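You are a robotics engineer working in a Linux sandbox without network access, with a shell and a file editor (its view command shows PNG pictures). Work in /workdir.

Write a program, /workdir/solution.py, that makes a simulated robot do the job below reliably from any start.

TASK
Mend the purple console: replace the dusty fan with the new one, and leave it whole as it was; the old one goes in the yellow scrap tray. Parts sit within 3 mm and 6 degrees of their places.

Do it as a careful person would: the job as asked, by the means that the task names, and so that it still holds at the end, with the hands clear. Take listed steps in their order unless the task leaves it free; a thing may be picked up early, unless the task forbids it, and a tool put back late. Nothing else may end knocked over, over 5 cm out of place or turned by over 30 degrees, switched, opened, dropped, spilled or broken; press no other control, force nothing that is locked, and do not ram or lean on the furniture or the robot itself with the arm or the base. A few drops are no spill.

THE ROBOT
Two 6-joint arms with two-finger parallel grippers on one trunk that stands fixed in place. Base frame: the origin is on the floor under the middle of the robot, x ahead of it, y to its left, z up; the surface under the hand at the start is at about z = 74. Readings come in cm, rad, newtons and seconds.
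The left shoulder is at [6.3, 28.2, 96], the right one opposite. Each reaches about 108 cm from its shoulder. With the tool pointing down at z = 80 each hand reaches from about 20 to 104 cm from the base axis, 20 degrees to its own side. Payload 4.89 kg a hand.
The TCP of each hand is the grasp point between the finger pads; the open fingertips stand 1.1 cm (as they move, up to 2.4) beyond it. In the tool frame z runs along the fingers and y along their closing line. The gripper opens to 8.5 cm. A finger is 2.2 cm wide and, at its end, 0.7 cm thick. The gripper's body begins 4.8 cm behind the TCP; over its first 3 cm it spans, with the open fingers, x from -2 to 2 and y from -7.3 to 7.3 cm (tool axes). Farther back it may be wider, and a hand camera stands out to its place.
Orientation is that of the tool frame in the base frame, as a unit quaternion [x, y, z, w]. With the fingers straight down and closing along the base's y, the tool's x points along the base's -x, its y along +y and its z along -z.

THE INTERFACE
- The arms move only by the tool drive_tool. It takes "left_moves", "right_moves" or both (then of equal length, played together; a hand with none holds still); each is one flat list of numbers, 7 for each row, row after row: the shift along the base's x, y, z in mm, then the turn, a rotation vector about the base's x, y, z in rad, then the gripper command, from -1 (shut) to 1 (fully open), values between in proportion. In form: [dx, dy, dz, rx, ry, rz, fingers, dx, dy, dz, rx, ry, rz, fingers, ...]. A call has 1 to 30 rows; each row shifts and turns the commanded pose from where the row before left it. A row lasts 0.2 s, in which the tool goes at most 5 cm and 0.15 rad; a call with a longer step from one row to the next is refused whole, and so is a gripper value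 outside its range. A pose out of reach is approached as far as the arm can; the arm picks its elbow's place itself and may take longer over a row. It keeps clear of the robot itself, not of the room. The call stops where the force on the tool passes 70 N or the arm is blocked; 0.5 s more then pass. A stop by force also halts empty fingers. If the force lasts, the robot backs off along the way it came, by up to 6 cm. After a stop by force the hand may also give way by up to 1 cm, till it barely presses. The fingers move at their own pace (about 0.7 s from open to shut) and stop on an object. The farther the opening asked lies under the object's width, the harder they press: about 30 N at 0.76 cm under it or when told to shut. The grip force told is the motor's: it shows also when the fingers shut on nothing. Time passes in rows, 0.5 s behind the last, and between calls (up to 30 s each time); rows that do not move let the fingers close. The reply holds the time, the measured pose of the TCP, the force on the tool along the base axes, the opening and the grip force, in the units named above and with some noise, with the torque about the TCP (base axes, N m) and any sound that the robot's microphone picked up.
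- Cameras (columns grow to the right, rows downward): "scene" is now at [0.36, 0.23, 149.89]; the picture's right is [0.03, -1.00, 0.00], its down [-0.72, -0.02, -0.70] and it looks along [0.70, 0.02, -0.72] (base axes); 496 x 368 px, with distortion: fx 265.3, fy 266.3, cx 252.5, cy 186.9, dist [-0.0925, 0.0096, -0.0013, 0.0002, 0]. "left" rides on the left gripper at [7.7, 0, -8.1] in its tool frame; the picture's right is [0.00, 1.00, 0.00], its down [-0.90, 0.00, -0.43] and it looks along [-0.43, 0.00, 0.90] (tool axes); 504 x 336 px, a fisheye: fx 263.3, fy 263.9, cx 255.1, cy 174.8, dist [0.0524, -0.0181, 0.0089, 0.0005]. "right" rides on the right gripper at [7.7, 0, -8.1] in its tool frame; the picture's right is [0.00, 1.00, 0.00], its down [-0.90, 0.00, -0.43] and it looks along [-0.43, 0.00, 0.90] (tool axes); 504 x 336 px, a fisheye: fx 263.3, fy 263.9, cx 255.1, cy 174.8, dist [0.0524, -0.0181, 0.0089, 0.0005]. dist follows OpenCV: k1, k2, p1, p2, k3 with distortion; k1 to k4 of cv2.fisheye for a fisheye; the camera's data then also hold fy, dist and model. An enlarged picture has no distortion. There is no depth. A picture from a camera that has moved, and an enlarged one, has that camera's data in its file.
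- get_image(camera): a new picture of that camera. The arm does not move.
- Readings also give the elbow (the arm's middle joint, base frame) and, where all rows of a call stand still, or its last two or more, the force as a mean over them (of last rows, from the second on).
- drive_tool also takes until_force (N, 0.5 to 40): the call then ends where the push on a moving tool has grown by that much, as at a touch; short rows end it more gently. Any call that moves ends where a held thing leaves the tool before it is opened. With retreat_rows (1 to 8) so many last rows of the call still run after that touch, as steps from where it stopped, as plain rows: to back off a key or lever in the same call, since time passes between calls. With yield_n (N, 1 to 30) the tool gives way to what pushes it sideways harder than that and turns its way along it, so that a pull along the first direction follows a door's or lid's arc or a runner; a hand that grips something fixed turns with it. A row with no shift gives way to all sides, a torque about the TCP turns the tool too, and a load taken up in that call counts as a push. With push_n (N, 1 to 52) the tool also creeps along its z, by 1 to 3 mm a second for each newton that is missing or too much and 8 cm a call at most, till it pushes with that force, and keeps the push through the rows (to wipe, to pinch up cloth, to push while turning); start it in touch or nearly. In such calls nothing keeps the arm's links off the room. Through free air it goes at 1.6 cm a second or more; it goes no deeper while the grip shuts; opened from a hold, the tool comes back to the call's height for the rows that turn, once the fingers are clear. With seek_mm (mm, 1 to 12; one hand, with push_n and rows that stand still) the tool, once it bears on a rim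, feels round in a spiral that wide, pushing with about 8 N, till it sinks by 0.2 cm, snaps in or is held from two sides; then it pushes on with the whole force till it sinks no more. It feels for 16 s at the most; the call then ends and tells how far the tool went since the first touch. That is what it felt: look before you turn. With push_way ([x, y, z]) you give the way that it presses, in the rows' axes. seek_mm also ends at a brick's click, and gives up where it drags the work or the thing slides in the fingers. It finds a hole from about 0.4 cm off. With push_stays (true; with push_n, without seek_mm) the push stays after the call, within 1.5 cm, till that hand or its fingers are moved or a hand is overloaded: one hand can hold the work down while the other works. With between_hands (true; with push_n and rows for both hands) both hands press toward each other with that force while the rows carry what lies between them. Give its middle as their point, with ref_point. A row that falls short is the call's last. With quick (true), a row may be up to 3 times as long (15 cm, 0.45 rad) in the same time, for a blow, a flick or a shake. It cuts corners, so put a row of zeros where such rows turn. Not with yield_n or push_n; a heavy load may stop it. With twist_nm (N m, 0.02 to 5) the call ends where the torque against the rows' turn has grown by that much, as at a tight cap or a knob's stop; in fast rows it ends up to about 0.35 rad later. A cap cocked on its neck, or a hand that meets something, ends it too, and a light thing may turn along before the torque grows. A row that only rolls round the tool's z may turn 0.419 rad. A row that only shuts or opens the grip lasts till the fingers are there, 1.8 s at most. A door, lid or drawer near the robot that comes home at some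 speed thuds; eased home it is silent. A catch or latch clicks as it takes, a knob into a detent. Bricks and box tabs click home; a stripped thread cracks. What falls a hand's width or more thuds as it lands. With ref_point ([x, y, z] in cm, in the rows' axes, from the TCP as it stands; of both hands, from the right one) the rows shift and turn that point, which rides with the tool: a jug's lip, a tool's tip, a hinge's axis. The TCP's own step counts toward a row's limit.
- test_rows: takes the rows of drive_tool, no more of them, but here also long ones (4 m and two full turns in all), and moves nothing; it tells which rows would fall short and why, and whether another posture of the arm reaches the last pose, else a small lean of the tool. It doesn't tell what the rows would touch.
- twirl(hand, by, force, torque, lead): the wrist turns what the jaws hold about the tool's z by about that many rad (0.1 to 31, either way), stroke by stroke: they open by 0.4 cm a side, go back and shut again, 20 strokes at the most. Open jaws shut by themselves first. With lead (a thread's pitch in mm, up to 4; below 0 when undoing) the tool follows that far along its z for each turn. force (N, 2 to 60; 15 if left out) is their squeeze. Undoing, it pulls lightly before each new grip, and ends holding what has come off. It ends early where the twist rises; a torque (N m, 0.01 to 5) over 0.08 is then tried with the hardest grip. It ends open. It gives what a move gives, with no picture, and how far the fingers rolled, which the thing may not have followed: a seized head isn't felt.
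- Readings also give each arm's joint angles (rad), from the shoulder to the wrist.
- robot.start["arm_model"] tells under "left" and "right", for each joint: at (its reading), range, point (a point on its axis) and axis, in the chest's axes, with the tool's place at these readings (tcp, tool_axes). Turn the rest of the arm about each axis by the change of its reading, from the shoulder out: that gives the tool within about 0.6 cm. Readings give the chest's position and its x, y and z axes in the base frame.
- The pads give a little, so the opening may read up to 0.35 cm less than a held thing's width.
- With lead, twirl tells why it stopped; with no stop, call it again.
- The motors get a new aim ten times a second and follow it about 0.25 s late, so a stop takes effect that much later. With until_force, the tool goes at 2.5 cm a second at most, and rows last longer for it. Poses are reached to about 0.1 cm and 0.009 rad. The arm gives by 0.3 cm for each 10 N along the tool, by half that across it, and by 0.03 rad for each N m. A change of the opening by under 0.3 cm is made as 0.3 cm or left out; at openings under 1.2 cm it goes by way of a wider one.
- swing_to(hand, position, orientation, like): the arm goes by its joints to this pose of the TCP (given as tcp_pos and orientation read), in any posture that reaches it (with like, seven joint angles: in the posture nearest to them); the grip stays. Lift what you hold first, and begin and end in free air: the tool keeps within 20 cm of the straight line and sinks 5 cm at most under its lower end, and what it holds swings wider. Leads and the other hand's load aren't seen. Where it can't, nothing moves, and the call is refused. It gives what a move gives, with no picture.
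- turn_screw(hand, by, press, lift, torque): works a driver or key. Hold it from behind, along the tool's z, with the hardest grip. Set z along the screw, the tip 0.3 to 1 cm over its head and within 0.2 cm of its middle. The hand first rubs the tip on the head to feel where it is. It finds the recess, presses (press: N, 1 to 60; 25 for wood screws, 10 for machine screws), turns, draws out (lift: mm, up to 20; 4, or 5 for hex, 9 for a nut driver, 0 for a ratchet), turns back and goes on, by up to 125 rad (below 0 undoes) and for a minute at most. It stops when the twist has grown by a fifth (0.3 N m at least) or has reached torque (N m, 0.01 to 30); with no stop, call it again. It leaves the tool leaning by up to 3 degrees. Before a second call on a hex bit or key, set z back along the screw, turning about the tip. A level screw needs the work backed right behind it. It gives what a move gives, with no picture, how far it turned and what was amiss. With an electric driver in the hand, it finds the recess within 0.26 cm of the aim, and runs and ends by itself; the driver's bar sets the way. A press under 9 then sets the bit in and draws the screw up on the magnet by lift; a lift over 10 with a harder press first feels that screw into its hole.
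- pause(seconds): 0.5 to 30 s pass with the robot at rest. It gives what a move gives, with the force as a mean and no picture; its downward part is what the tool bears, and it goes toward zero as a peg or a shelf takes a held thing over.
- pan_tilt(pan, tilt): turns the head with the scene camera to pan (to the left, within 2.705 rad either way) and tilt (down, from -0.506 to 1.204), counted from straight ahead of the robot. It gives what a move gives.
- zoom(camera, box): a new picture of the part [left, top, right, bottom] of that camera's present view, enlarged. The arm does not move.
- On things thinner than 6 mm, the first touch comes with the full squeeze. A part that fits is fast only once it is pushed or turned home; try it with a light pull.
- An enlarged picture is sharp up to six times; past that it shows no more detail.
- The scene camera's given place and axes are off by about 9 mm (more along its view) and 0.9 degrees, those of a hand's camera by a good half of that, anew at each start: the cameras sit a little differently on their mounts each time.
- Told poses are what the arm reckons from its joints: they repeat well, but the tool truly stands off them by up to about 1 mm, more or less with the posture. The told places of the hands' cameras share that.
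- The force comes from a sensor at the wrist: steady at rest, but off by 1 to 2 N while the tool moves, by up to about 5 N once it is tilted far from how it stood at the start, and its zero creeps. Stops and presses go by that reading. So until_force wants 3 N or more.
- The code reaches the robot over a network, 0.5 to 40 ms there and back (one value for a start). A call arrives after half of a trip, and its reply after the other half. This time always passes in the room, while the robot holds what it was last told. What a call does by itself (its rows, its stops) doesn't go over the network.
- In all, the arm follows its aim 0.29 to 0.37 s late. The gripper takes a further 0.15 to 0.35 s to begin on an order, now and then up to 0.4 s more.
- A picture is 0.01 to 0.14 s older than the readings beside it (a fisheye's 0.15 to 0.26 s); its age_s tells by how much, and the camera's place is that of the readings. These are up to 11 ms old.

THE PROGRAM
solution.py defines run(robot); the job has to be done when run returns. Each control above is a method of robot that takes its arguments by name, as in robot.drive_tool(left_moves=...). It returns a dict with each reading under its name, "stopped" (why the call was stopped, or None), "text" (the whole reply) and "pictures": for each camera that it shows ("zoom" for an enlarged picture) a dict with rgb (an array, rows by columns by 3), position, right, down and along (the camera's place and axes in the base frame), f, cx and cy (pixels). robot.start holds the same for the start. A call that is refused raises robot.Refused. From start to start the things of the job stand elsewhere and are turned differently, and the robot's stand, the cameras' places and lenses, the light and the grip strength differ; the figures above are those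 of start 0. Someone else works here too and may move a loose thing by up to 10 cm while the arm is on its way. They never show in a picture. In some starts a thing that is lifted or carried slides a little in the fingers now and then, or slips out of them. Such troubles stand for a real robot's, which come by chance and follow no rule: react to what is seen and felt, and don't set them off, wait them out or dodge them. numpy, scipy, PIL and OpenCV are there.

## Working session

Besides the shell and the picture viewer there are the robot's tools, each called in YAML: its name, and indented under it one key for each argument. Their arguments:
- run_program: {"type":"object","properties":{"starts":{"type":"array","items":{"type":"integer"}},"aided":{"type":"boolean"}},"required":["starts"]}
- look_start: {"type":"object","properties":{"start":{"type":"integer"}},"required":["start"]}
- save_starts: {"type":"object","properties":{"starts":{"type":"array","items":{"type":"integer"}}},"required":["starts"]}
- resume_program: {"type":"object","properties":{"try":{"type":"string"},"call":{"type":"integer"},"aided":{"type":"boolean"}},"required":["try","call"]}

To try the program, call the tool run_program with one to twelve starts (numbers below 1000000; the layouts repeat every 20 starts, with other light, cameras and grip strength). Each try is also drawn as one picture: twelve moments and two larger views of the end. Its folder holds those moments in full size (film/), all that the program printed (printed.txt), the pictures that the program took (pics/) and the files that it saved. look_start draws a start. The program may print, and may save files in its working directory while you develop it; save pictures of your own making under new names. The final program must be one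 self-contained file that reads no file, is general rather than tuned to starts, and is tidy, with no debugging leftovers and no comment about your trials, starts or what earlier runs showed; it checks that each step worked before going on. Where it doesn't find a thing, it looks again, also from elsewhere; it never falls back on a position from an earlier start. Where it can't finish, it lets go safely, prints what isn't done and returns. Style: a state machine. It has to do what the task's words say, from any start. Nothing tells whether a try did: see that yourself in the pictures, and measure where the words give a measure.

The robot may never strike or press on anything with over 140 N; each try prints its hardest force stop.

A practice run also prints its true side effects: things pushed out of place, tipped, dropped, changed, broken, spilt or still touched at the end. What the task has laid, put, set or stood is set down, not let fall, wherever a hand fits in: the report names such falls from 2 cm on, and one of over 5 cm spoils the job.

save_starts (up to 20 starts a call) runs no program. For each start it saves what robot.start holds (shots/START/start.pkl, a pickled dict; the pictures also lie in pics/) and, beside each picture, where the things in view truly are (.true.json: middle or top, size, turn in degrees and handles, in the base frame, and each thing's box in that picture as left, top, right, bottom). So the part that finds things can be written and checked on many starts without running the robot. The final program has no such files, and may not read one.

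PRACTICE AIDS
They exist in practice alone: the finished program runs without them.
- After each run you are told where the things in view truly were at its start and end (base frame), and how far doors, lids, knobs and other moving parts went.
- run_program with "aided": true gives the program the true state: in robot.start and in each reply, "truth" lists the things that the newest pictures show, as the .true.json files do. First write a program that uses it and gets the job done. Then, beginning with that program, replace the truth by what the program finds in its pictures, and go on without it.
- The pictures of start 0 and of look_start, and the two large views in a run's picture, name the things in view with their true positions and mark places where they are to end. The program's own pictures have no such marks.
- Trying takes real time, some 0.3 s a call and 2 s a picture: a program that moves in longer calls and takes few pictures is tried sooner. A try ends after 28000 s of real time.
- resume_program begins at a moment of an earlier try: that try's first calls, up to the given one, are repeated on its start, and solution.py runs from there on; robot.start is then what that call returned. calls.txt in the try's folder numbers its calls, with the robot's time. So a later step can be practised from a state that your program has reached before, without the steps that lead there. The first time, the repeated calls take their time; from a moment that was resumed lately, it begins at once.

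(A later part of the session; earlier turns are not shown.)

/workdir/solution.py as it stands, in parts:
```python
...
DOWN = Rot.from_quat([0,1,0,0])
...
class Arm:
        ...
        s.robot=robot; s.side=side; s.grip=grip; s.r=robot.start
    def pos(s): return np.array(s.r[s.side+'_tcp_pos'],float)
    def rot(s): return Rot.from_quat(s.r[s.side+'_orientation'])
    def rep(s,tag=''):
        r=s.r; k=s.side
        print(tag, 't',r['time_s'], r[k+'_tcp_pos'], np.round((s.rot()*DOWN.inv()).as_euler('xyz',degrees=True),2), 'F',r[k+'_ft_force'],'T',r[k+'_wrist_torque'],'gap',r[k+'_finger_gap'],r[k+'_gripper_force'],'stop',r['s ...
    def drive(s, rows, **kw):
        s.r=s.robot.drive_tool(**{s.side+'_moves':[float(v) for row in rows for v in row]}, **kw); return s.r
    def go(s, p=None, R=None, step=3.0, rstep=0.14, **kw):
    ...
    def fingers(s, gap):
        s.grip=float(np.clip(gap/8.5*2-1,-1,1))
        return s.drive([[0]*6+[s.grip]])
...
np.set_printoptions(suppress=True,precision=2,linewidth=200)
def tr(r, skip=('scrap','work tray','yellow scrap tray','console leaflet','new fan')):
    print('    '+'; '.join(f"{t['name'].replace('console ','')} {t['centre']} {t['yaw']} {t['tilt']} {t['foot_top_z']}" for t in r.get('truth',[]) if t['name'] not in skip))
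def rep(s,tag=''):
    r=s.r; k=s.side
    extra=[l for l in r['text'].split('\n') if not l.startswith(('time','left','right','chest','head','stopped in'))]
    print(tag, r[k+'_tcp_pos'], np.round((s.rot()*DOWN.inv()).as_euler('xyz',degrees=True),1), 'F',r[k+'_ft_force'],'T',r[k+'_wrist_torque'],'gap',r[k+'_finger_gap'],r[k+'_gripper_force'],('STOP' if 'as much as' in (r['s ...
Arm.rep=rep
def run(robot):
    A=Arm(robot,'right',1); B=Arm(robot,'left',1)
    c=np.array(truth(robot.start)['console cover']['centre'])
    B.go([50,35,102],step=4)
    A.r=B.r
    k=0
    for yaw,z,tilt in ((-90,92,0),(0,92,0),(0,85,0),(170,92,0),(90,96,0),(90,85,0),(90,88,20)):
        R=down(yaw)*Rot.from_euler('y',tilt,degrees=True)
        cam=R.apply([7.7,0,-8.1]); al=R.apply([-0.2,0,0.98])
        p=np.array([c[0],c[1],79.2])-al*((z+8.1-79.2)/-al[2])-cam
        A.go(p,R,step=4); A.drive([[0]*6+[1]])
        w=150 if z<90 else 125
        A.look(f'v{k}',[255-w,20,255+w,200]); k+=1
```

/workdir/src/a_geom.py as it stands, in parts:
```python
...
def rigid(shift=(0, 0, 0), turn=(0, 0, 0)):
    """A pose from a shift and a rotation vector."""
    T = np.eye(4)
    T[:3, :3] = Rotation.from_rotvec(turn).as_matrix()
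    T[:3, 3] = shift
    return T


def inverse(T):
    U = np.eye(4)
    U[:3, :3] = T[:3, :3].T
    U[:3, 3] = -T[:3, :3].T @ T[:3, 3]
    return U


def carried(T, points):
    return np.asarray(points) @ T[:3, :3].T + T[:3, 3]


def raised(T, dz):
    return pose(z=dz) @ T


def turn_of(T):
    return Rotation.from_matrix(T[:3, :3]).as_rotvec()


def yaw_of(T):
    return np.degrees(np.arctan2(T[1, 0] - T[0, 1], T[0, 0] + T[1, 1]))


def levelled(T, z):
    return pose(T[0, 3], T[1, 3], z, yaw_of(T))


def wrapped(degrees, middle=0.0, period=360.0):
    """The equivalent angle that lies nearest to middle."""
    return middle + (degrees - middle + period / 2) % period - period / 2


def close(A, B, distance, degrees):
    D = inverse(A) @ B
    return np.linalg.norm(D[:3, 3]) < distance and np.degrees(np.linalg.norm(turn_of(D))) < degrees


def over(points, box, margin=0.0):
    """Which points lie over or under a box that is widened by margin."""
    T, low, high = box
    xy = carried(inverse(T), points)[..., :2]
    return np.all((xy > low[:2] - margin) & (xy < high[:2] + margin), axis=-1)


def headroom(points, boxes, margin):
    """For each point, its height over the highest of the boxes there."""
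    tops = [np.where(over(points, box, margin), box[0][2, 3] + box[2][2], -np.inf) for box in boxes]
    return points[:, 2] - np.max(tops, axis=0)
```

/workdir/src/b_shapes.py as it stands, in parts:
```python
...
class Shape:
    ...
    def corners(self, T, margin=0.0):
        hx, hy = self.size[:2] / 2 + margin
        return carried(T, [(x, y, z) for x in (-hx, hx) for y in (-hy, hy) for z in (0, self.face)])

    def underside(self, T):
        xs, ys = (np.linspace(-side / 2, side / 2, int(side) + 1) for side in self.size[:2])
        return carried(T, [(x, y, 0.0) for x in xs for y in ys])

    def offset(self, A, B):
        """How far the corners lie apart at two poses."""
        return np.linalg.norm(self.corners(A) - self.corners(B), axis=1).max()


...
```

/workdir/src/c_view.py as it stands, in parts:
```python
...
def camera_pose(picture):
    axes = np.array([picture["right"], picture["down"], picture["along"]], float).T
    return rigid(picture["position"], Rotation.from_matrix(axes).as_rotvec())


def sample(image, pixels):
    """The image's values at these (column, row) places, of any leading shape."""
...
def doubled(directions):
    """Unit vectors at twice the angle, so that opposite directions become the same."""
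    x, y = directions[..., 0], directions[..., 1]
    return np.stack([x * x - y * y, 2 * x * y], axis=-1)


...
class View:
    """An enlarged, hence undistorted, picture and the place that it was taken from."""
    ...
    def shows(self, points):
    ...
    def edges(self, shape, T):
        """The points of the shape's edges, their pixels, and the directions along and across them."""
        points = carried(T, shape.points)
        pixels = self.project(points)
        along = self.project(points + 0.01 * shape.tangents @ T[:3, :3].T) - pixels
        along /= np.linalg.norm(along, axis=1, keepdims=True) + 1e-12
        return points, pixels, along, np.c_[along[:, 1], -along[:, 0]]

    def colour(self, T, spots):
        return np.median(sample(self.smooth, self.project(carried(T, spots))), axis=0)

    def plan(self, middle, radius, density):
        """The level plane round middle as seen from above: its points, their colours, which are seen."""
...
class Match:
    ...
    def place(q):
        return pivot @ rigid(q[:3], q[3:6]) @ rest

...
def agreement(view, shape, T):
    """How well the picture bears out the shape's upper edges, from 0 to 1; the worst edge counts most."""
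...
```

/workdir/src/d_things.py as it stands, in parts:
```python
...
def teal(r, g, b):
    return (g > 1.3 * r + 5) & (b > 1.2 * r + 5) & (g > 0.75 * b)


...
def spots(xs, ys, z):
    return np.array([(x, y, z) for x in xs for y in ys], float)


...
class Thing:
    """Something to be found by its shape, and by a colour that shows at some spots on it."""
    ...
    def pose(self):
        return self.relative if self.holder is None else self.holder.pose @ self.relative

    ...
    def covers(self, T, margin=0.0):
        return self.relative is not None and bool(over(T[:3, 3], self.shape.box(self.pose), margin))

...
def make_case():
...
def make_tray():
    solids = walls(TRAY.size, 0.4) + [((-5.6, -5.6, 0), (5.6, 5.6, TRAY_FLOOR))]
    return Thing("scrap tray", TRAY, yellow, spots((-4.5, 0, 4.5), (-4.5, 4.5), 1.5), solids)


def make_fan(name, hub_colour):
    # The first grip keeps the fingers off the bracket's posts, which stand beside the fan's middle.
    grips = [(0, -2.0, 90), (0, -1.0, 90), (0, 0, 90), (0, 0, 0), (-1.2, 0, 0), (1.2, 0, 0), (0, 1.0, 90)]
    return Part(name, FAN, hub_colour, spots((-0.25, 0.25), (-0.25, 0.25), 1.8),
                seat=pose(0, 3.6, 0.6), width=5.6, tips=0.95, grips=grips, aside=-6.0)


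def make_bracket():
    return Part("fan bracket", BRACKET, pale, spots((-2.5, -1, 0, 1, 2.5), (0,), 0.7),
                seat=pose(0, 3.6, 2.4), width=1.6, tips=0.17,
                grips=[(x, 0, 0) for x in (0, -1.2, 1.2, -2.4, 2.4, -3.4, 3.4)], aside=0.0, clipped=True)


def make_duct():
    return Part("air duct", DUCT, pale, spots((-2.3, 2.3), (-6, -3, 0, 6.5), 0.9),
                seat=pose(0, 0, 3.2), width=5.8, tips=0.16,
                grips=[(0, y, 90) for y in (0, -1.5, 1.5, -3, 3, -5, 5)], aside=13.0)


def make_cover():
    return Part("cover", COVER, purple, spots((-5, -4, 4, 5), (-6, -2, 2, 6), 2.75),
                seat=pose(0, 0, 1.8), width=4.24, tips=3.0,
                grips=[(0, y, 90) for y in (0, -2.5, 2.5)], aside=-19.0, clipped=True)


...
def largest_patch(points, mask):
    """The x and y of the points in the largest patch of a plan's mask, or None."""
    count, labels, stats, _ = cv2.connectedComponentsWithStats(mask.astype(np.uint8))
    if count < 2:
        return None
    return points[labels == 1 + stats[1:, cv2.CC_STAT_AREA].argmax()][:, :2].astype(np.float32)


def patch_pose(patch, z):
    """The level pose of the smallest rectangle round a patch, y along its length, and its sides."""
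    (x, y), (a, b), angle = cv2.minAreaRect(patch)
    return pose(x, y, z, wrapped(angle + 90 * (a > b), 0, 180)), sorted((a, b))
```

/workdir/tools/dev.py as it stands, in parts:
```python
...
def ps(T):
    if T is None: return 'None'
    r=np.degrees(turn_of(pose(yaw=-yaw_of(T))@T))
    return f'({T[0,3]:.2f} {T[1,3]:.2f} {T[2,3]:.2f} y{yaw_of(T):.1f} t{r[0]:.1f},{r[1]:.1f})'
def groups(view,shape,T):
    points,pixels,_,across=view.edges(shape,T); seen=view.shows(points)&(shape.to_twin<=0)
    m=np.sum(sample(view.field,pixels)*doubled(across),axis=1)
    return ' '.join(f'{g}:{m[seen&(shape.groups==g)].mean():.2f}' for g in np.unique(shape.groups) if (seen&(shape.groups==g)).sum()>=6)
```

```bash
cd /workdir && cat > src/e_hand.py <<'E'


# -------------------------------------------------------------------------------------------------
# Hands and cameras
# -------------------------------------------------------------------------------------------------

FULL_OPENING = 8.5


class Mishap(Exception):
    """A step didn't go as it should; it can be tried again."""


def tip_reach(gap):
    """How far the fingertips stand beyond the TCP."""
    return np.interp(gap, [0.0, 4.0, 6.0, FULL_OPENING], [2.42, 2.26, 1.9, 1.1])


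def finger_points(gap, reach):
    """Points throughout the ends of both fingers, in the tool's frame."""
    return np.array([(x, side * (gap / 2 + depth * (0.7 + 0.3 * back)), reach - back)
                     for side in (-1, 1) for x in np.linspace(-1.1, 1.1, 6)
                     for depth in (0.0, 0.5, 1.0) for back in np.arange(0.0, 3.1, 0.5)])


def heading(tool):
    """The tool's yaw, counted within the range of the wrist."""
    return wrapped(yaw_of(tool @ DOWN), 25.0)


def steps(A, B, length):
    """Tool poses along the straight line after A up to B, at most length and 0.14 rad apart."""
    a, b = heading(A), heading(B)
    upright = pose(yaw=-a) @ A
    lean = turn_of(pose(yaw=-b) @ B @ inverse(upright))
    way = B[:3, 3] - A[:3, 3]
    count = 1 + int(max(np.linalg.norm(way) / length, (np.radians(abs(b - a)) + np.linalg.norm(lean)) / 0.14))
    poses = []
    for t in np.arange(1, count + 1) / count:
        poses.append(pose(yaw=a + t * (b - a)) @ rigid(turn=t * lean) @ upright)
        poses[-1][:3, 3] = A[:3, 3] + t * way
    return poses


class Hand:
    """One arm and its gripper. Rows are steps from the last commanded pose, kept here as aim."""

    def __init__(self, robot, side, listen):
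        self.robot, self.side, self.listen = robot, side, listen
        self.read(robot.start)
        self.aim, self.opening = self.pose, FULL_OPENING
        self.load_width = 0.0

    def read(self, reply):
        turn = Rotation.from_quat(reply[f"{self.side}_orientation"]).as_rotvec()
        self.pose = rigid(reply[f"{self.side}_tcp_pos"], turn)
        self.force = np.array(reply[f"{self.side}_ft_force"], float)
        self.gap = reply[f"{self.side}_finger_gap"]

    def holds(self):
        return self.load_width > 0 and abs(self.gap - self.load_width) < 0.5

    def drive(self, poses, **options):
        """Go through these poses; gives the reason if the arm was stopped on the way."""
        stopped = None
        while poses and not stopped:
            rows, aim = [], self.aim
            for T in poses[:30]:
                rows += [*10 * (T[:3, 3] - aim[:3, 3]), *turn_of(T @ inverse(aim)), 2 * self.opening / FULL_OPENING - 1]
                aim = T
            try:
                reply = self.robot.drive_tool(**{f"{self.side}_moves": [float(v) for v in rows]}, **options)
            except self.robot.Refused as refusal:
                raise Mishap(f"a move was refused: {refusal}") from None
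            self.read(reply)
            stopped, poses = reply["stopped"], poses[30:]
            self.aim = self.pose if stopped else aim
            for line in reply["text"].splitlines():
                if line.startswith("heard"):
                    self.listen(line)
        if self.load_width and not self.holds():
            raise Mishap("it is not between the fingers")
        return stopped

    def follow(self, poses):
        stopped = self.drive(poses)
        if stopped:
            raise Mishap(stopped)

    def move(self, goal, length=4.0):
        self.follow(steps(self.aim, goal, length))

    def settle(self, goal, length=4.0, tolerance=0.15):
        """Come to rest at the goal, correcting by the measured pose. Only for use in free air."""
        for _ in range(3):
            self.follow(steps(self.aim, goal, length) + [goal, goal])
            if close(self.pose, goal, tolerance, 0.5):
                return
            self.aim = self.pose
        if not close(self.pose, goal, 0.5, 2.0):
            raise Mishap("the hand doesn't get there")

    def feel(self, goal, force, length=0.2):
        """Go toward the goal till the push has grown by force; tells whether it did."""
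        return bool(self.drive(steps(self.aim, goal, length), until_force=force))

    def weigh(self):
        """The mean force on the tool at rest."""
        self.follow([self.aim] * 3)
        return self.force

    def open(self, opening):
        self.opening, self.load_width = opening, 0.0
        self.drive([self.aim])

    def grip(self, width):
        self.open(0.0)
        self.load_width = width
        if not self.holds():
            raise Mishap("the fingers didn't close on it")

    def boxes(self):
        tip, inner = tip_reach(self.gap), self.gap / 2 - 0.05
        boxes = [((-3.0, -8.0, -20.0), (3.0, 8.0, -4.6))]
        for half_width, outer, back, front in ((1.25, inner + 1.5, tip - 4, tip + 0.1), (2.0, 8.0, -6.0, tip - 3.4)):
            boxes += [((-half_width, inner, back), (half_width, outer, front)),
                      ((-half_width, -outer, back), (half_width, -inner, front))]
        return [(self.pose, np.array(low), np.array(high)) for low, high in boxes]


class Camera:
    def __init__(self, robot, name):
        self.robot, self.name = robot, name
        self.lens = robot.start["pictures"][name]
        self.height, self.width = np.shape(self.lens["rgb"])[:2]
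        self.mount = np.eye(4)  # its true place, seen from where it is told to be

    def pixel(self, x, y):
        """Roughly where the ray (x, y, 1) falls in the camera's own picture."""
        slope = max(np.hypot(x, y), 1e-6)
        scale = self.lens["f"] * (np.arctan(slope) / slope if self.lens["model"] == "fisheye" else 1.0)
        return self.lens["cx"] + scale * x, self.lens["cy"] + scale * y

    def look(self, told=None, points=None):
        """A view of these points from where the camera is told to be, or else of all that it sees."""
        box = np.array([0, 0, self.width, self.height])
        if points is not None:
            local = carried(inverse(told @ self.mount), points)
            rays = np.clip(local[:, :2] / np.maximum(local[:, 2:], 1.0), -1.2, 1.2)
            a, b, c, d = (self.pixel(x, y) for x in (rays[:, 0].min(), rays[:, 0].max())
                          for y in (rays[:, 1].min(), rays[:, 1].max()))
            low = np.clip([max(a[0], b[0]), max(a[1], c[1])], 0, box[2:] - 60)
            box = np.concatenate([low, np.clip([min(c[0], d[0]), min(b[1], d[1])], low + 60, box[2:])])
        reply = self.robot.zoom(camera=self.name, box=[int(round(v)) for v in box])
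        return View(reply["pictures"]["zoom"], self.mount)
E
cat > src/z_job.py <<'E'


# -------------------------------------------------------------------------------------------------
# The job
# -------------------------------------------------------------------------------------------------

TABLE_HEIGHT = 74.0  # roughly; a touch on the cover gives the true heights
LEFT_REST = pose(42.0, 48.0, 104.0) @ DOWN
TRAVEL_HEIGHT = 11.0  # of the empty hand's TCP over the mat
CLEARANCE = 1.2  # of a carried part over what it passes
MOUTH = 1.0  # at this height over its seat a part touches nothing yet
TRIES = 7  # for each step

# The left fingertips, leaning by 30 degrees, against the front of the case, in the case's frame.
BRACE = pose(-8.25, 0.0, 2.65) @ rigid(turn=(0, np.radians(-30), 0)) @ DOWN
BRACE_OPENING = 5.0

# Yaw, sideways shift and height of the right hand's looks at the cover that calibrate its camera.
CALIBRATION_LOOKS = [(0, 0, 17), (0, 6, 9), (0, -6, 9), (90, -6, 14), (90, 5, 9)]


class State(Enum):
    SURVEY = auto()     # find the mat and what stands on it with the scene camera
    CALIBRATE = auto()  # measure the console, and how the hand camera sits on its mount
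    PREPARE = auto()    # make sure of where the step's part is to go
    INSPECT = auto()    # find the part, and see whether the step is done
    GRIP = auto()
    UNCLIP = auto()     # pull a clipped part off
    LIFT = auto()
    PARK = auto()       # lay the part on the table
    SCRAP = auto()      # lay it in the tray
    FIT = auto()        # set it into the case
    PRESS = auto()      # push a part that sits in place into its clips
    RECOVER = auto()
    FINISH = auto()
    GIVE_UP = auto()
    END = auto()


class Repair:
    """The state machine. Each state is the method of its name, which returns the next state."""

    def __init__(self, robot):
        self.robot = robot
        self.left, self.right = Hand(robot, "left", self.listen), Hand(robot, "right", self.listen)
        self.head, self.eye = Camera(robot, "scene"), Camera(robot, "right")
        self.eye_in_tool = inverse(self.right.pose) @ camera_pose(self.eye.lens)

        self.mat, self.case, self.tray = Thing("mat", MAT, teal, None), make_case(), make_tray()
        self.cover, self.duct, self.bracket = make_cover(), make_duct(), make_bracket()
        self.old_fan, self.new_fan = make_fan("dusty fan", pale), make_fan("new fan", green)
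        self.things = [self.mat, self.case, self.tray, self.cover, self.duct, self.bracket, self.old_fan, self.new_fan]

        layers = [self.cover, self.duct, self.bracket]
        self.plan = [(part, State.PARK) for part in layers] + [(self.old_fan, State.SCRAP)]
        self.plan += [(part, State.FIT) for part in [self.new_fan] + layers[::-1]]
        self.step, self.tries = 0, [0] * len(self.plan)
        self.mat_top = TABLE_HEIGHT + MAT.size[2]
        self.grip_pose = self.held = None  # the tool in the part's frame; the held part in the tool's
        self.calibrated = self.pressed = False

    @property
    def part(self):
        return self.plan[self.step][0]

    @property
    def task(self):
        return self.plan[self.step][1]

    def run(self):
        state = State.SURVEY
        while state is not State.END:
            try:
                state = getattr(self, state.name.lower())()
            except Mishap as mishap:
                print(f"{state.name.lower()}, {self.part.name}: {mishap}")
                self.tries[self.step] += 1
                state = State.RECOVER if self.tries[self.step] < TRIES else State.GIVE_UP

    def listen(self, sounds):
        for word in sounds.replace(",", " ").split():
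            if self.part.clipped and word in ("snap", "pop"):
                self.part.fast = word == "snap"

    # ----- The states -----

    def survey(self):
        self.left.move(LEFT_REST)
        for pan in (None, 0.0, 0.5, -0.5):
            if pan is not None:
                self.right.move(pose(45.0, -40.0, 104.0) @ DOWN)
                self.robot.pan_tilt(pan=pan, tilt=0.8)
            if self.survey_mat():
                return State.CALIBRATE
        raise Mishap("no purple console is in sight")

    def calibrate(self):
        cover, sightings = self.cover, []
        for yaw, aside, height in CALIBRATION_LOOKS:
            self.travel(self.viewpoint(cover.pose, cover.pose[2, 3] + COVER.face + height, yaw, aside), 0.0)
            view = self.look(cover, margin=2.5 if sightings else 5.0)
            view.blinds = self.right.boxes()
            T = recognise(view, cover, cover.pose, 6.0, cover.pose[2, 3] + np.arange(-2.0, 2.1), LOOSE)
            if T is None:
                raise Mishap("the hand camera doesn't show it")
            sightings.append((view, T))
            self.eye.mount, T, misfit = mount_from(sightings, cover.pose, 0.2)
            cover.put(T)
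        if misfit > 1.5:
            raise Mishap("its pictures disagree")

        on_vent = self.tool_at(cover.pose @ pose(z=COVER.size[2] + tip_reach(0.0), yaw=90))
        self.right.settle(raised(on_vent, 1.5))
        if not self.right.feel(raised(on_vent, -1.5), 4.0, 0.15):
            raise Mishap("the fingers don't touch it")
        rise = self.right.pose[2, 3] - on_vent[2, 3]
        self.eye.mount, T, _ = mount_from(sightings, raised(cover.pose, rise), 0.001)
        self.mat_top = T[2, 3] - cover.seat[2, 3]
        self.mat.put(levelled(self.mat.pose, self.mat_top - MAT.size[2]))
        self.note(cover, T)
        self.calibrated = True
        return State.PREPARE

    def prepare(self):
        target = {State.SCRAP: self.tray, State.FIT: self.case}.get(self.task)
        if target and not target.trusted and not self.cover.fast:
            self.hunt(target)
        self.pressed = False
        return State.INSPECT

    def inspect(self):
        part = self.part
        if part.relative is None:
            self.hunt(part)
        for _ in range(5):
            self.grip_pose, opening = self.best_grip(part)
            above = self.standoff(part.pose @ self.grip_pose)
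            self.travel(above, opening)
            holder = part.holder
            view = self.look(part, holder, margin=2.0 if part.trusted else 4.0)
            if holder and not self.cover.fast and not self.sight(holder, view):
                self.hunt(holder)
            elif not self.sight(part, view):
                self.hunt(part)
            elif self.step_done():
                return self.advance()
            elif self.task is State.FIT and self.seated(part) and not self.pressed:
                return State.PRESS
            elif close(self.standoff(part.pose @ self.best_grip(part)[0]), above, 1.5, 15.0):
                return State.GRIP
        raise Mishap("it doesn't stay where it was seen")

    def grip(self):
        part, right = self.part, self.right
        self.grip_pose, opening = self.best_grip(part)
        tool = part.pose @ self.grip_pose
        right.opening = opening
        right.settle(tool @ pose(z=-3.5), tolerance=0.07)
        if right.feel(tool, 6.0, 0.5):
            raise Mishap("the fingers met something on the way down")
        self.held = inverse(right.pose) @ part.pose
        right.grip(part.width)
        return State.UNCLIP if part.fast else State.LIFT

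    def unclip(self):
        part, left, right = self.part, self.left, self.right
        start, tries = right.aim, self.tries[self.step]
        if part is self.cover:
            self.brace(aside=(0.0, 4.0, -4.0)[tries % 3], squeeze=min(0.3 + 0.1 * tries, 0.6))
        unloaded = right.weigh()[2]
        for _ in range(8):
            right.move(raised(right.aim, 0.15))
            if not part.fast:
                break
        if part.fast and unloaded - right.weigh()[2] > 4.0:
            right.move(start, 0.2)
            raise Mishap("it doesn't come off")
        part.fast = False
        if part is self.cover:
            right.move(raised(start, right.aim[2, 3] - start[2, 3]))
            self.unbrace()
        return State.LIFT

    def lift(self):
        part, right = self.part, self.right
        from_case, start = part.holder is self.case, right.aim
        if right.feel(raised(start, 1.0), 5.0, 0.3):
            right.move(start, 0.3)
            if not (part.clipped and self.seated(part)):
                raise Mishap("it sticks")
            part.fast = True
            return State.UNCLIP if self.task is State.PARK else self.let_go()
        self.uncover(part)
        self.look_at_load()
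        if self.task is State.FIT and (from_case or not self.grip_suits_seat()):
            return State.PARK
        return self.task

    def park(self):
        spot = self.free_spot(self.part)
        self.carry(levelled(pose(spot[0, 3], self.part.pose[1, 3]), 0.0) @ pose(yaw=yaw_of(spot)), spot)
        self.set_down(spot)
        self.let_go()
        if self.task is State.FIT:
            # What lies under this part in the case may have been disturbed: see to that again.
            self.tries[self.step] += 1
            if self.tries[self.step] >= TRIES:
                return State.GIVE_UP
            self.step -= 1
        return State.PREPARE

    def scrap(self):
        self.carry(self.place_in_tray())
        self.look_at_load(self.tray)
        self.set_down(self.place_in_tray())
        return self.let_go()

    def fit(self):
        part, right = self.part, self.right
        seat = self.case.pose @ part.seat
        self.carry(pose(part.pose[0, 3], seat[1, 3], 0.0, yaw_of(seat)) if part.pose[0, 3] < seat[0, 3] - 12 else seat, seat)
        for _ in range(3):
            if right.feel(raised(self.aim_at_seat(), MOUTH), 5.0, 0.4):
                raise Mishap("something is in its way")
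            tool = self.aim_at_seat()
            right.settle(raised(tool, MOUTH), tolerance=0.05)
            right.feel(raised(tool, -0.5), 4.0, 0.15)
            if self.load_seated():
                break
            right.drive([right.aim] * 3, push_n=8.0, seek_mm=4.0)
            right.aim = right.pose
            if self.load_seated():
                break
            right.move(raised(right.aim, MOUTH), 0.5)
        else:
            raise Mishap("it doesn't go in")
        if part.clipped and not part.fast:
            self.push_home()
        return self.let_go()

    def press(self):
        part = self.part
        on_top = part.pose @ pose(z=part.shape.size[2] + tip_reach(0.0), yaw=part.grips[0][2])
        self.right.open(0.0)
        self.right.settle(raised(self.tool_at(on_top), 0.8))
        self.pressed = True
        if self.right.feel(raised(self.right.aim, -1.3), 4.0, 0.15):
            self.push_home()
        return State.INSPECT

    def recover(self):
        right = self.right
        self.case.trusted = self.tray.trusted = False
        self.unbrace()
        if not self.calibrated:
            right.move(raised(right.aim, 5.0))
            return State.SURVEY
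        right.drive([right.aim] * 3) if not right.load_width else self.wait_for_fingers()
        if right.holds() and not self.part.fast:
            right.feel(raised(right.aim, MOUTH), 8.0, 0.3)
            self.look_at_load()
            return State.PARK
        if right.load_width and not right.holds():
            self.note(self.part, levelled(right.pose @ self.held, (right.pose @ self.held)[2, 3]))
            self.part.trusted = False
            right.load_width = 0.0
        elif right.load_width:
            self.let_go()
        return State.PREPARE

    def finish(self):
        self.right.move(raised(self.right.aim, 12.0))
        print("The new fan is in, the console is closed, and the dusty fan lies in the scrap tray.")
        return State.END

    def give_up(self):
        for action in (self.unbrace, self.lay_down_anywhere, lambda: self.right.move(raised(self.right.aim, 12.0))):
            try:
                action()
            except Mishap as mishap:
                print(f"while stopping: {mishap}")
        verbs = {State.PARK: "take out", State.SCRAP: "scrap", State.FIT: "fit"}
        print("Not done: " + ", ".join(f"{verbs[task]} the {part.name}" for part, task in self.plan[self.step:]))
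        return State.END

    # ----- What is known -----

    def advance(self):
        if self.step + 1 == len(self.plan):
            return State.FINISH
        self.step += 1
        return State.PREPARE

    def step_done(self):
        part = self.part
        if self.task is State.PARK:
            return not self.case.covers(part.pose, part.shape.radius) and part.holder is None
        if self.task is State.SCRAP:
            return self.tray.covers(part.pose, -2.0) and part.pose[2, 3] < self.mat_top + TRAY_FLOOR + 0.4
        return self.seated(part) and part.fast == part.clipped

    def seated(self, part):
        return part.shape.offset(part.pose, self.case.pose @ part.seat) < 0.3

    def note(self, thing, T):
        """Note where a thing has been seen."""
        if thing is self.cover and thing.fast:
            self.case.put(levelled(T, self.mat_top))
        holders = [h for h in (self.case, self.tray) if isinstance(thing, Part) and h.covers(T)]
        thing.put(T, *holders[:1])
        thing.trusted = True

    def uncover(self, part):
        """Taking a part out of the case lays bare the next one, which is expected in its seat."""
        if self.task is State.PARK:
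            beneath = self.plan[self.step + 1][0]
            if beneath.relative is None:
                beneath.put(self.case.pose @ beneath.seat, self.case)

    def ground(self, part, T):
        """The height at which a part would lie flat here."""
        if self.case.covers(T):
            return self.mat_top + part.seat[2, 3]
        if self.tray.covers(T):
            return self.mat_top + TRAY_FLOOR
        return min((self.mat_top, self.mat_top - MAT.size[2]), key=lambda z: abs(z - T[2, 3]))

    def solids(self, but):
        table = (pose(z=self.mat_top - MAT.size[2]), np.array([-200, -200, -5]), np.array([200, 200, 0]))
        return [table] + [box for thing in self.things if thing is not but for box in thing.boxes()]

    # ----- Looking -----

    def survey_mat(self):
        """Rough places of the mat and the things on it; tells whether the console was seen."""
        view = self.head.look()
        points, image, seen = view.plan(np.array([70.0, 0.0, self.mat_top]), 60.0, 2)
        patch = largest_patch(points, cv2.dilate((teal(*image.transpose(2, 0, 1)) & seen).astype(np.uint8), None))
        if patch is None or not 30 < patch_pose(patch, 0.0)[1][1] < 70:
            return False
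        self.mat.put(patch_pose(patch, self.mat_top - MAT.size[2])[0])
        view = self.head.look(view.told, MAT.corners(self.mat.pose, 10.0))
        for thing, z in ((self.cover, self.cover.seat[2, 3]), (self.tray, 0.0), (self.new_fan, 0.0)):
            middle = np.array([*self.mat.pose[:2, 3], self.mat_top + z + 0.7 * thing.shape.face])
            points, image, seen = view.plan(middle, MAT.radius, 6)
            patch = largest_patch(points, thing.colour(*image.transpose(2, 0, 1)) & seen & over(points, MAT.box(self.mat.pose)))
            thing.relative = None
            if patch is not None:
                T = patch_pose(patch, self.mat_top + z)[0]
                thing.put(T if thing is self.cover else pose(*T[:3, 3], yaw_of(self.mat.pose)))
        return self.cover.relative is not None

    def look(self, *things, margin=1.5):
        points = np.vstack([thing.shape.corners(thing.pose, margin) for thing in things if thing])
        return self.eye.look(self.right.pose @ self.eye_in_tool, points)

    def blinds(self, thing):
        others = [other for other in self.things if other not in (thing, self.mat) and other.trusted]
        return self.right.boxes() + [box for other in others for box in other.boxes()]

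    def sight(self, thing, view, guess=None, radius=5.0):
        """Look for a thing in a view, and note its pose; tells whether it was seen."""
        guess = thing.pose if guess is None else guess
        view.blinds = self.blinds(thing)
        if not isinstance(thing, Part):
            T = recognise(view, thing, levelled(guess, self.mat_top), radius, [self.mat_top], LYING)
        else:
            T = recognise(view, thing, guess, radius, self.mat_top + np.arange(-0.7, 5.0, 0.9), LOOSE)
            if T is not None and thing.shape.offset(T, levelled(T, self.ground(thing, T))) < 0.2:
                T = fit(view, thing.shape, levelled(T, self.ground(thing, T)), LYING, reaches=(4, 3, 2))
        if T is None:
            return False
        if thing is self.duct and self.task is State.PARK and thing.holder and not thing.trusted:
            self.orient_case(T)
        self.note(thing, T)
        return True

    def orient_case(self, duct):
        """Case and cover look the same either way round; the duct's opening shows the fan's end."""
        if abs(wrapped(yaw_of(duct) - yaw_of(self.case.pose))) > 90:
            self.case.put(self.case.pose @ pose(yaw=180))
            self.cover.put(self.cover.pose @ pose(yaw=180))

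    def hunt(self, thing):
        """Search for a thing from higher up: where it was, round about there, and along the mat."""
        last = self.mat.pose if thing.relative is None else thing.pose
        places = [(last, 0, 0, 0), (last, 0, 0, 90), (last, 0, 13, 0), (last, 0, -13, 0), (last, -13, 0, 0)]
        places += [(self.mat.pose, x, y, 0) for x in (0, -20) for y in (-18, 0, 18)]
        far_edge = MAT.corners(self.mat.pose)[:, 0].max()
        for T, x, y, yaw in places:
            guess = pose(min(T[0, 3] + x, far_edge - 7.0), T[1, 3] + y, self.mat_top, yaw_of(last))
            self.travel(self.viewpoint(guess, self.mat_top + 20.0, yaw), FULL_OPENING)
            area = carried(guess, spots((-14, 14), (-14, 14), 0.0))
            if self.sight(thing, self.eye.look(self.right.pose @ self.eye_in_tool, area), guess, 13.0):
                return
        self.tries[self.step] += 2
        raise Mishap(f"the {thing.name} is nowhere to be seen")

    def look_at_load(self, target=None):
        """Measure how the part sits in the fingers and, in the same picture, where its target is."""
        part, right = self.part, self.right
        right.follow([right.aim] * 2)
        part.put(right.pose @ self.held)
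        view = self.look(part, target)
        view.blinds = right.boxes()
        held = recognise_gripped(view, part, right.pose, self.held)
        if held is None:
            raise Mishap("it isn't seen in the fingers")
        self.held = held
        part.put(right.pose @ held)
        if target and not self.sight(target, view):
            raise Mishap(f"the {target.name} isn't where it was")

    def aim_at_seat(self):
        """The tool's pose that puts the held part into its seat. The cover hides the case."""
        self.look_at_load(None if self.part is self.cover else self.case)
        if not self.grip_suits_seat():
            raise Mishap("it has slid too far in the fingers")
        return self.case.pose @ self.part.seat @ inverse(self.held)

    def load_seated(self):
        """Whether the held part is down in its seat, or rests on its clips."""
        part = self.part
        self.look_at_load(None if part is self.cover else self.case)
        rest = 0.12 if part.clipped and not part.fast else 0.0
        return part.shape.offset(part.pose, raised(self.case.pose @ part.seat, rest)) < 0.25

    # ----- Choosing poses -----

    def tool_at(self, T):
        """The tool pointing down onto a pose, the way round that keeps its camera toward the robot."""
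        return T @ pose(yaw=wrapped(yaw_of(T), 10.0, 180) - yaw_of(T)) @ DOWN

    def viewpoint(self, T, z, yaw, aside=0.0):
        """A pose of the tool at height z from which its camera sees T clear of the fingers."""
        ahead = 7.7 - 0.2 * (z + 8.1 - T[2, 3])
        return pose(T[0, 3], T[1, 3], z, yaw) @ pose(ahead, aside) @ DOWN

    def standoff(self, tool):
        return tool @ pose(z=-max(6.0, self.mat_top + TRAVEL_HEIGHT - tool[2, 3]))

    def clashes(self, part, tool, opening):
        """How many points of the open fingers would be in something other than the part."""
        points = carried(tool, finger_points(opening, tip_reach(part.width)))
        return int(np.sum(headroom(points, self.solids(but=part), 0.1) < -0.12))

    def best_grip(self, part):
        """The tool's pose in the part's frame and the opening that leave the fingers most room."""
        options = []
        for rise, play in ((0.0, 1.3), (0.0, 0.7), (0.3, 0.7)):
            for x, y, yaw in part.grips:
                tool = self.tool_at(part.pose @ pose(x, y, part.tips + rise + tip_reach(part.width), yaw))
                options.append((self.clashes(part, tool, part.width + play), len(options), tool, part.width + play))
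        _, _, tool, opening = min(options, key=lambda option: (option[0], option[1] % len(part.grips), option[1]))
        return inverse(part.pose) @ tool, opening

    def grip_suits_seat(self):
        tool = self.case.pose @ self.part.seat @ inverse(self.held)
        return -tool[2, 2] > np.cos(np.radians(15)) and not self.clashes(self.part, tool, self.part.width + 0.5)

    def free_spot(self, part):
        """A place on the table before the mat with room round the part for the fingers."""
        yaw, table = yaw_of(self.case.pose), self.mat_top - MAT.size[2]
        front = MAT.corners(self.mat.pose)[:, 0].min() - 2.5 - part.shape.corners(pose(yaw=yaw))[:, 0].max()
        shifts = sorted(((x, y) for x in (0, -4, -8) for y in range(-30, 31, 2)), key=lambda s: abs(s[1]) - 3 * s[0])
        taken = [thing.shape.box(thing.pose) for thing in self.things[1:] if thing is not part and thing.boxes()]
        for x, y in shifts:
            spot = pose(front + x, self.case.pose[1, 3] + part.aside + y, table, yaw)
            free = not any(over(part.shape.underside(spot), box, 3.0).any() for box in taken)
            if free and abs(spot[1, 3] - self.mat.pose[1, 3]) < MAT.size[1] / 2 + 3:
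                return spot
        raise Mishap("there is no room on the table")

    def place_in_tray(self):
        """The middle of the tray's floor, with the held part square to the tray."""
        yaw = wrapped(yaw_of(self.tray.pose), yaw_of(self.part.pose), 90)
        return pose(self.tray.pose[0, 3], self.tray.pose[1, 3], self.mat_top + TRAY_FLOOR, yaw)

    # ----- Moving -----

    def travel(self, goal, opening):
        """Take the empty hand to a goal high over the work."""
        right = self.right
        low = self.mat_top + TRAVEL_HEIGHT - right.aim[2, 3]
        if low > 0.5:
            right.move(right.aim @ pose(z=-low), 2.5)
        right.opening = opening
        right.settle(goal)

    def carry(self, *stations):
        """Take the held part by way of these poses, at a clearance over whatever is beneath."""
        right, part = self.right, self.part
        path = [right.aim]
        for station in stations:
            path += steps(path[-1], levelled(station @ inverse(self.held), 0.0) @ np.eye(4) if False else
                          raised(station, part.pose[2, 3] - station[2, 3]) @ inverse(self.held), 2.0)
        load = np.vstack([part.shape.underside(self.held), finger_points(part.width, tip_reach(part.width))[::7]])
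        solids = self.solids(but=part)
        needed = np.array([T[2, 3] + CLEARANCE - headroom(carried(T, load), solids, 1.5).min() for T in path])
        rows_apart = np.abs(np.subtract.outer(np.arange(len(path)), np.arange(len(path))))
        heights = np.max(needed - 2.0 * np.maximum(rows_apart - 1, 0), axis=1)
        heights[0] = max(heights[0], path[0][2, 3])
        path = [raised(T, z - T[2, 3]) for T, z in zip(path, heights)]
        right.move(path[0], 1.5)
        right.follow([T for A, B in zip(path, path[1:]) for T in steps(A, B, 3.0)])

    def set_down(self, spot):
        """Lower the held part onto a spot till it touches."""
        right = self.right
        self.look_at_load()
        tool = spot @ inverse(self.held)
        if right.feel(raised(tool, 0.7), 5.0, 0.5) or not right.feel(raised(tool, -1.2), 4.0, 0.2):
            raise Mishap("it doesn't come to rest where it should")

    def push_home(self):
        """Push down till the part's clips snap in."""
        right, start = self.right, self.right.aim
        for force in (26.0, 40.0):
            right.feel(raised(start, -0.035 * force - 0.4), force, 0.12)
            right.move(levelled(start, right.pose[2, 3]) if False else raised(start, right.pose[2, 3] - start[2, 3]), 0.3)
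            if self.part.fast:
                return

    def let_go(self):
        part, right = self.part, self.right
        self.note(part, right.pose @ self.held)
        roomy = not self.clashes(part, right.pose, part.width + 1.1)
        right.open(part.width + (1.1 if roomy else 0.6))
        return State.INSPECT

    def wait_for_fingers(self):
        self.right.read(self.robot.pause(seconds=1.0))

    def lay_down_anywhere(self):
        """Lower what is held onto whatever is beneath, and open the fingers."""
        if self.right.holds():
            self.right.feel(raised(self.right.aim, -10.0), 4.0, 0.3)
            self.let_go()

    def brace(self, aside, squeeze):
        """Clamp the case between the left fingertips and the right hand's hold on the cover."""
        left, right = self.left, self.right
        front = levelled(self.case.pose, self.mat_top)
        front = front @ pose(yaw=wrapped(yaw_of(front), 0, 180) - yaw_of(front))
        left.opening = BRACE_OPENING
        left.move(front @ pose(-10.0, aside, 12.0) @ BRACE)
        left.move(front @ pose(-3.5, aside, 3.0) @ BRACE)
        left.settle(front @ pose(-1.5, aside, 0.0) @ BRACE, 1.0, 0.08)
        if not left.feel(front @ pose(1.5, aside, 0.0) @ BRACE, 4.0, 0.15):
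            raise Mishap("the left hand doesn't touch the case")
        push = pose(*squeeze * front[:2, 0])
        left.move(push @ left.aim)
        right.move(inverse(push) @ right.aim)

    def unbrace(self):
        """Take the left hand back from the case to its resting place."""
        left = self.left
        if left.aim[2, 3] < self.mat_top + 8.0:
            left.move(pose(x=-1.5) @ left.aim, 0.75)
            left.move(pose(-9.0, 0.0, 12.0) @ left.aim)
        if not close(left.aim, LEFT_REST, 1.0, 5.0):
            left.move(LEFT_REST)


def run(robot):
    Repair(robot).run()
E
cat > tools/debug_tail.py <<'E'


# ===== practice-only hooks (not part of the final program) =====
import pickle as _pk, time as _tm, traceback as _tb
_LOG = open('log.txt', 'w'); _REC = []; _S = dict(t=0, n=0, truth={}, pic=-1)
def _log(*a): print(*a, file=_LOG, flush=True)
def _ps(T):
    if T is None: return 'None'
    r = np.degrees(turn_of(pose(yaw=-yaw_of(T)) @ T))
    return f'({T[0,3]:.2f} {T[1,3]:.2f} {T[2,3]:.2f} y{yaw_of(T):.1f} t{r[0]:.1f},{r[1]:.1f})'
_NAMES = {'case': 'console case', 'cover': 'console cover', 'scrap tray': 'yellow scrap tray'}
def _tr(name):
    t = _S['truth'].get(_NAMES.get(name, name))
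    return '' if not t else f"TRUE {t['centre'][0]} {t['centre'][1]} {t['foot_top_z'][0]} y{wrapped(t['yaw']+90):.0f} t{t['tilt']}"
class _Robot:
    def __init__(s, r): s.r = r; s.start = r.start; s.Refused = r.Refused
    def __getattr__(s, name):
        f = getattr(s.r, name)
        def call(**k):
            try: r = f(**k)
            except s.Refused as e:
                _log('REFUSED', name, e); raise
            _S['n'] += 1; _S['t'] = r.get('time_s', _S['t'])
            if 'truth' in r and r['pictures']: _S['truth'] = {t['name']: t for t in r['truth']}
            if name == 'zoom': _S['pic'] += 1; _S['last'] = r['pictures']['zoom']
            if name == 'drive_tool':
                side = 'left' if 'left_moves' in k else 'right'
                T = rigid(r[side + '_tcp_pos'], Rotation.from_quat(r[side + '_orientation']).as_rotvec())
                extra = [l for l in r['text'].split('\n') if not l.startswith(('time', 'left', 'right', 'chest', 'head', 'stopped in', 'truth'))]
                st = r['stopped'] or ''
                _log(f"   #{_S['n']} {_S['t']:.1f} {side[0]}{len(k[side+'_moves'])//7}", {a: b for a, b in k.items() if 'moves' not in a} or '', _ps(T @ DOWN), 'F', r[side + '_ft_force'], 'g', r[side + '_finger_gap'], 'TOUCH' if 'as much as' in st else st, extra or '')
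            return r
        return call
def _groups(view, shape, T):
    points, pixels, _, across = view.edges(shape, T); seen = view.shows(points) & (shape.to_twin <= 0)
    m = np.sum(sample(view.field, pixels) * doubled(across), axis=1)
    return '/'.join(f'{m[seen&(shape.groups==g)].mean():.2f}' for g in np.unique(shape.groups) if (seen & (shape.groups == g)).sum() >= 6)
def _keep(kind, view, thing, guess, T, **more):
    _REC.append(dict(kind=kind, pic=_S['pic'], call=_S['n'], cam={k: v for k, v in _S['last'].items() if k != 'rgb'}, camera=view.camera, blinds=view.blinds, name=thing.name, guess=guess, T=T, truth=_S['truth'], **more))
_recognise, _gripped, _mount = recognise, recognise_gripped, mount_from
def recognise(view, thing, guess, radius, heights, spread):
    t = _tm.process_time(); T = _recognise(view, thing, guess, radius, heights, spread)
    _keep('free', view, thing, guess, T, radius=radius, heights=heights, spread=spread)
    _log(f"  see p{_S['pic']} {thing.name}", _ps(T), '' if T is None else f'a={agreement(view, thing.shape, T):.2f} {_groups(view, thing.shape, T)}', f'{_tm.process_time()-t:.1f}s', _tr(thing.name))
    return T
def recognise_gripped(view, part, tool, held):
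    H = _gripped(view, part, tool, held); T = None if H is None else tool @ H
    _keep('held', view, part, tool @ held, T, tool=tool)
    _log(f"  held p{_S['pic']} {part.name}", _ps(T), '' if T is None else f'slid {_ps(inverse(held) @ H)} a={agreement(view, part.shape, T):.2f} {_groups(view, part.shape, T)}', _tr(part.name))
    return H
def mount_from(*a):
    M, T, e = _mount(*a); _log('  mount', np.round(M[:3, 3], 2), np.round(turn_of(M), 4), _ps(T), f'misfit {e:.2f}')
    return M, T, e
def _wrap(name):
    f = getattr(Repair, name)
    def g(self):
        _log(f"{name.upper()} {self.part.name} step {self.step} #{_S['n']} t={_S['t']}")
        try: return f(self)
        except Mishap as e:
            _log('!! MISHAP', e); raise
    setattr(Repair, name, g)
for _s in State:
    if _s is not State.END: _wrap(_s.name.lower())
def run(robot):
    try: Repair(_Robot(robot)).run()
    except Exception:
        _log(_tb.format_exc()); print(_tb.format_exc()[-900:])
    _pk.dump(_REC, open('rec.pkl', 'wb')); print('t', _S['t'], 'calls', _S['n'], 'pics', _S['pic'] + 1)
E
cat > tools/build.py <<'E'
import glob,sys
s=''.join(open(f).read() for f in sorted(glob.glob('/workdir/src/[a-z]_*.py')))
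if 'debug' in sys.argv: s+=open('/workdir/tools/debug_tail.py').read()
compile(s,'solution.py','exec')
open('/workdir/solution.py','w').write(s); print(len(s.splitlines()),'lines')
E
python3 - <<'E'
s=open('/workdir/src/z_job.py').read()
s=s.replace("""steps(path[-1], levelled(station @ inverse(self.held), 0.0) @ np.eye(4) if False else
                          raised(station, part.pose[2, 3] - station[2, 3]) @ inverse(self.held), 2.0)""","""steps(path[-1], levelled(station, part.pose[2, 3]) @ inverse(self.held), 2.0)""")
s=s.replace("levelled(start, right.pose[2, 3]) if False else raised(start,","raised(start,")
open('/workdir/src/z_job.py','w').write(s)
E
python3 tools/build.py debug && python3 -m pyflakes solution.py 2>/dev/null | head
```

```text
1373 lines
```

run_program:
  starts: [0]
  aided: true

```text
start 0: the program ran to its end; ended at 325 s after 227 calls; force stops 0; side effects: none; picture: runs/018_start0/film.png
truly, at the start (base frame, cm): new fan middle [67.5, -14.5, 75.6], turned -90.0 degrees; console cover middle [69.5, 3.0, 78.5], turned -90.0 degrees; scrap top [69.5, 21.2, 75.1], turned -90.0 degrees; yellow scrap tray middle [69.5, 21.2, 76.0], turned -90.0 degrees; console case middle [69.5, 3.0, 76.6], turned -90.0 degrees; work tray middle [69.5, 3.0, 74.3], turned -90.0 degrees
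truly, at the end (base frame, cm): new fan middle [69.6, 6.6, 76.2], turned -90.0 degrees; console cover middle [69.7, 3.0, 78.5], turned -90.0 degrees; dusty fan middle [69.5, 21.1, 76.0], turned -89.0 degrees; scrap top [69.5, 21.2, 75.1], turned -90.0 degrees; console case middle [69.7, 3.0, 76.6], turned -90.0 degrees; work tray middle [69.5, 3.0, 74.3], turned -90.0 degrees; yellow scrap tray middle [69.5, 21.2, 76.0], turned -90.0 degrees; console leaflet middle [95.4, 1.8, 87.3], turned -88.0 degrees
grip, new fan: the fingers met something on the way down
The new fan is in, the console is closed, and the dusty fan lies in the scrap tray.
t 325.4 calls 227 pics 52
```

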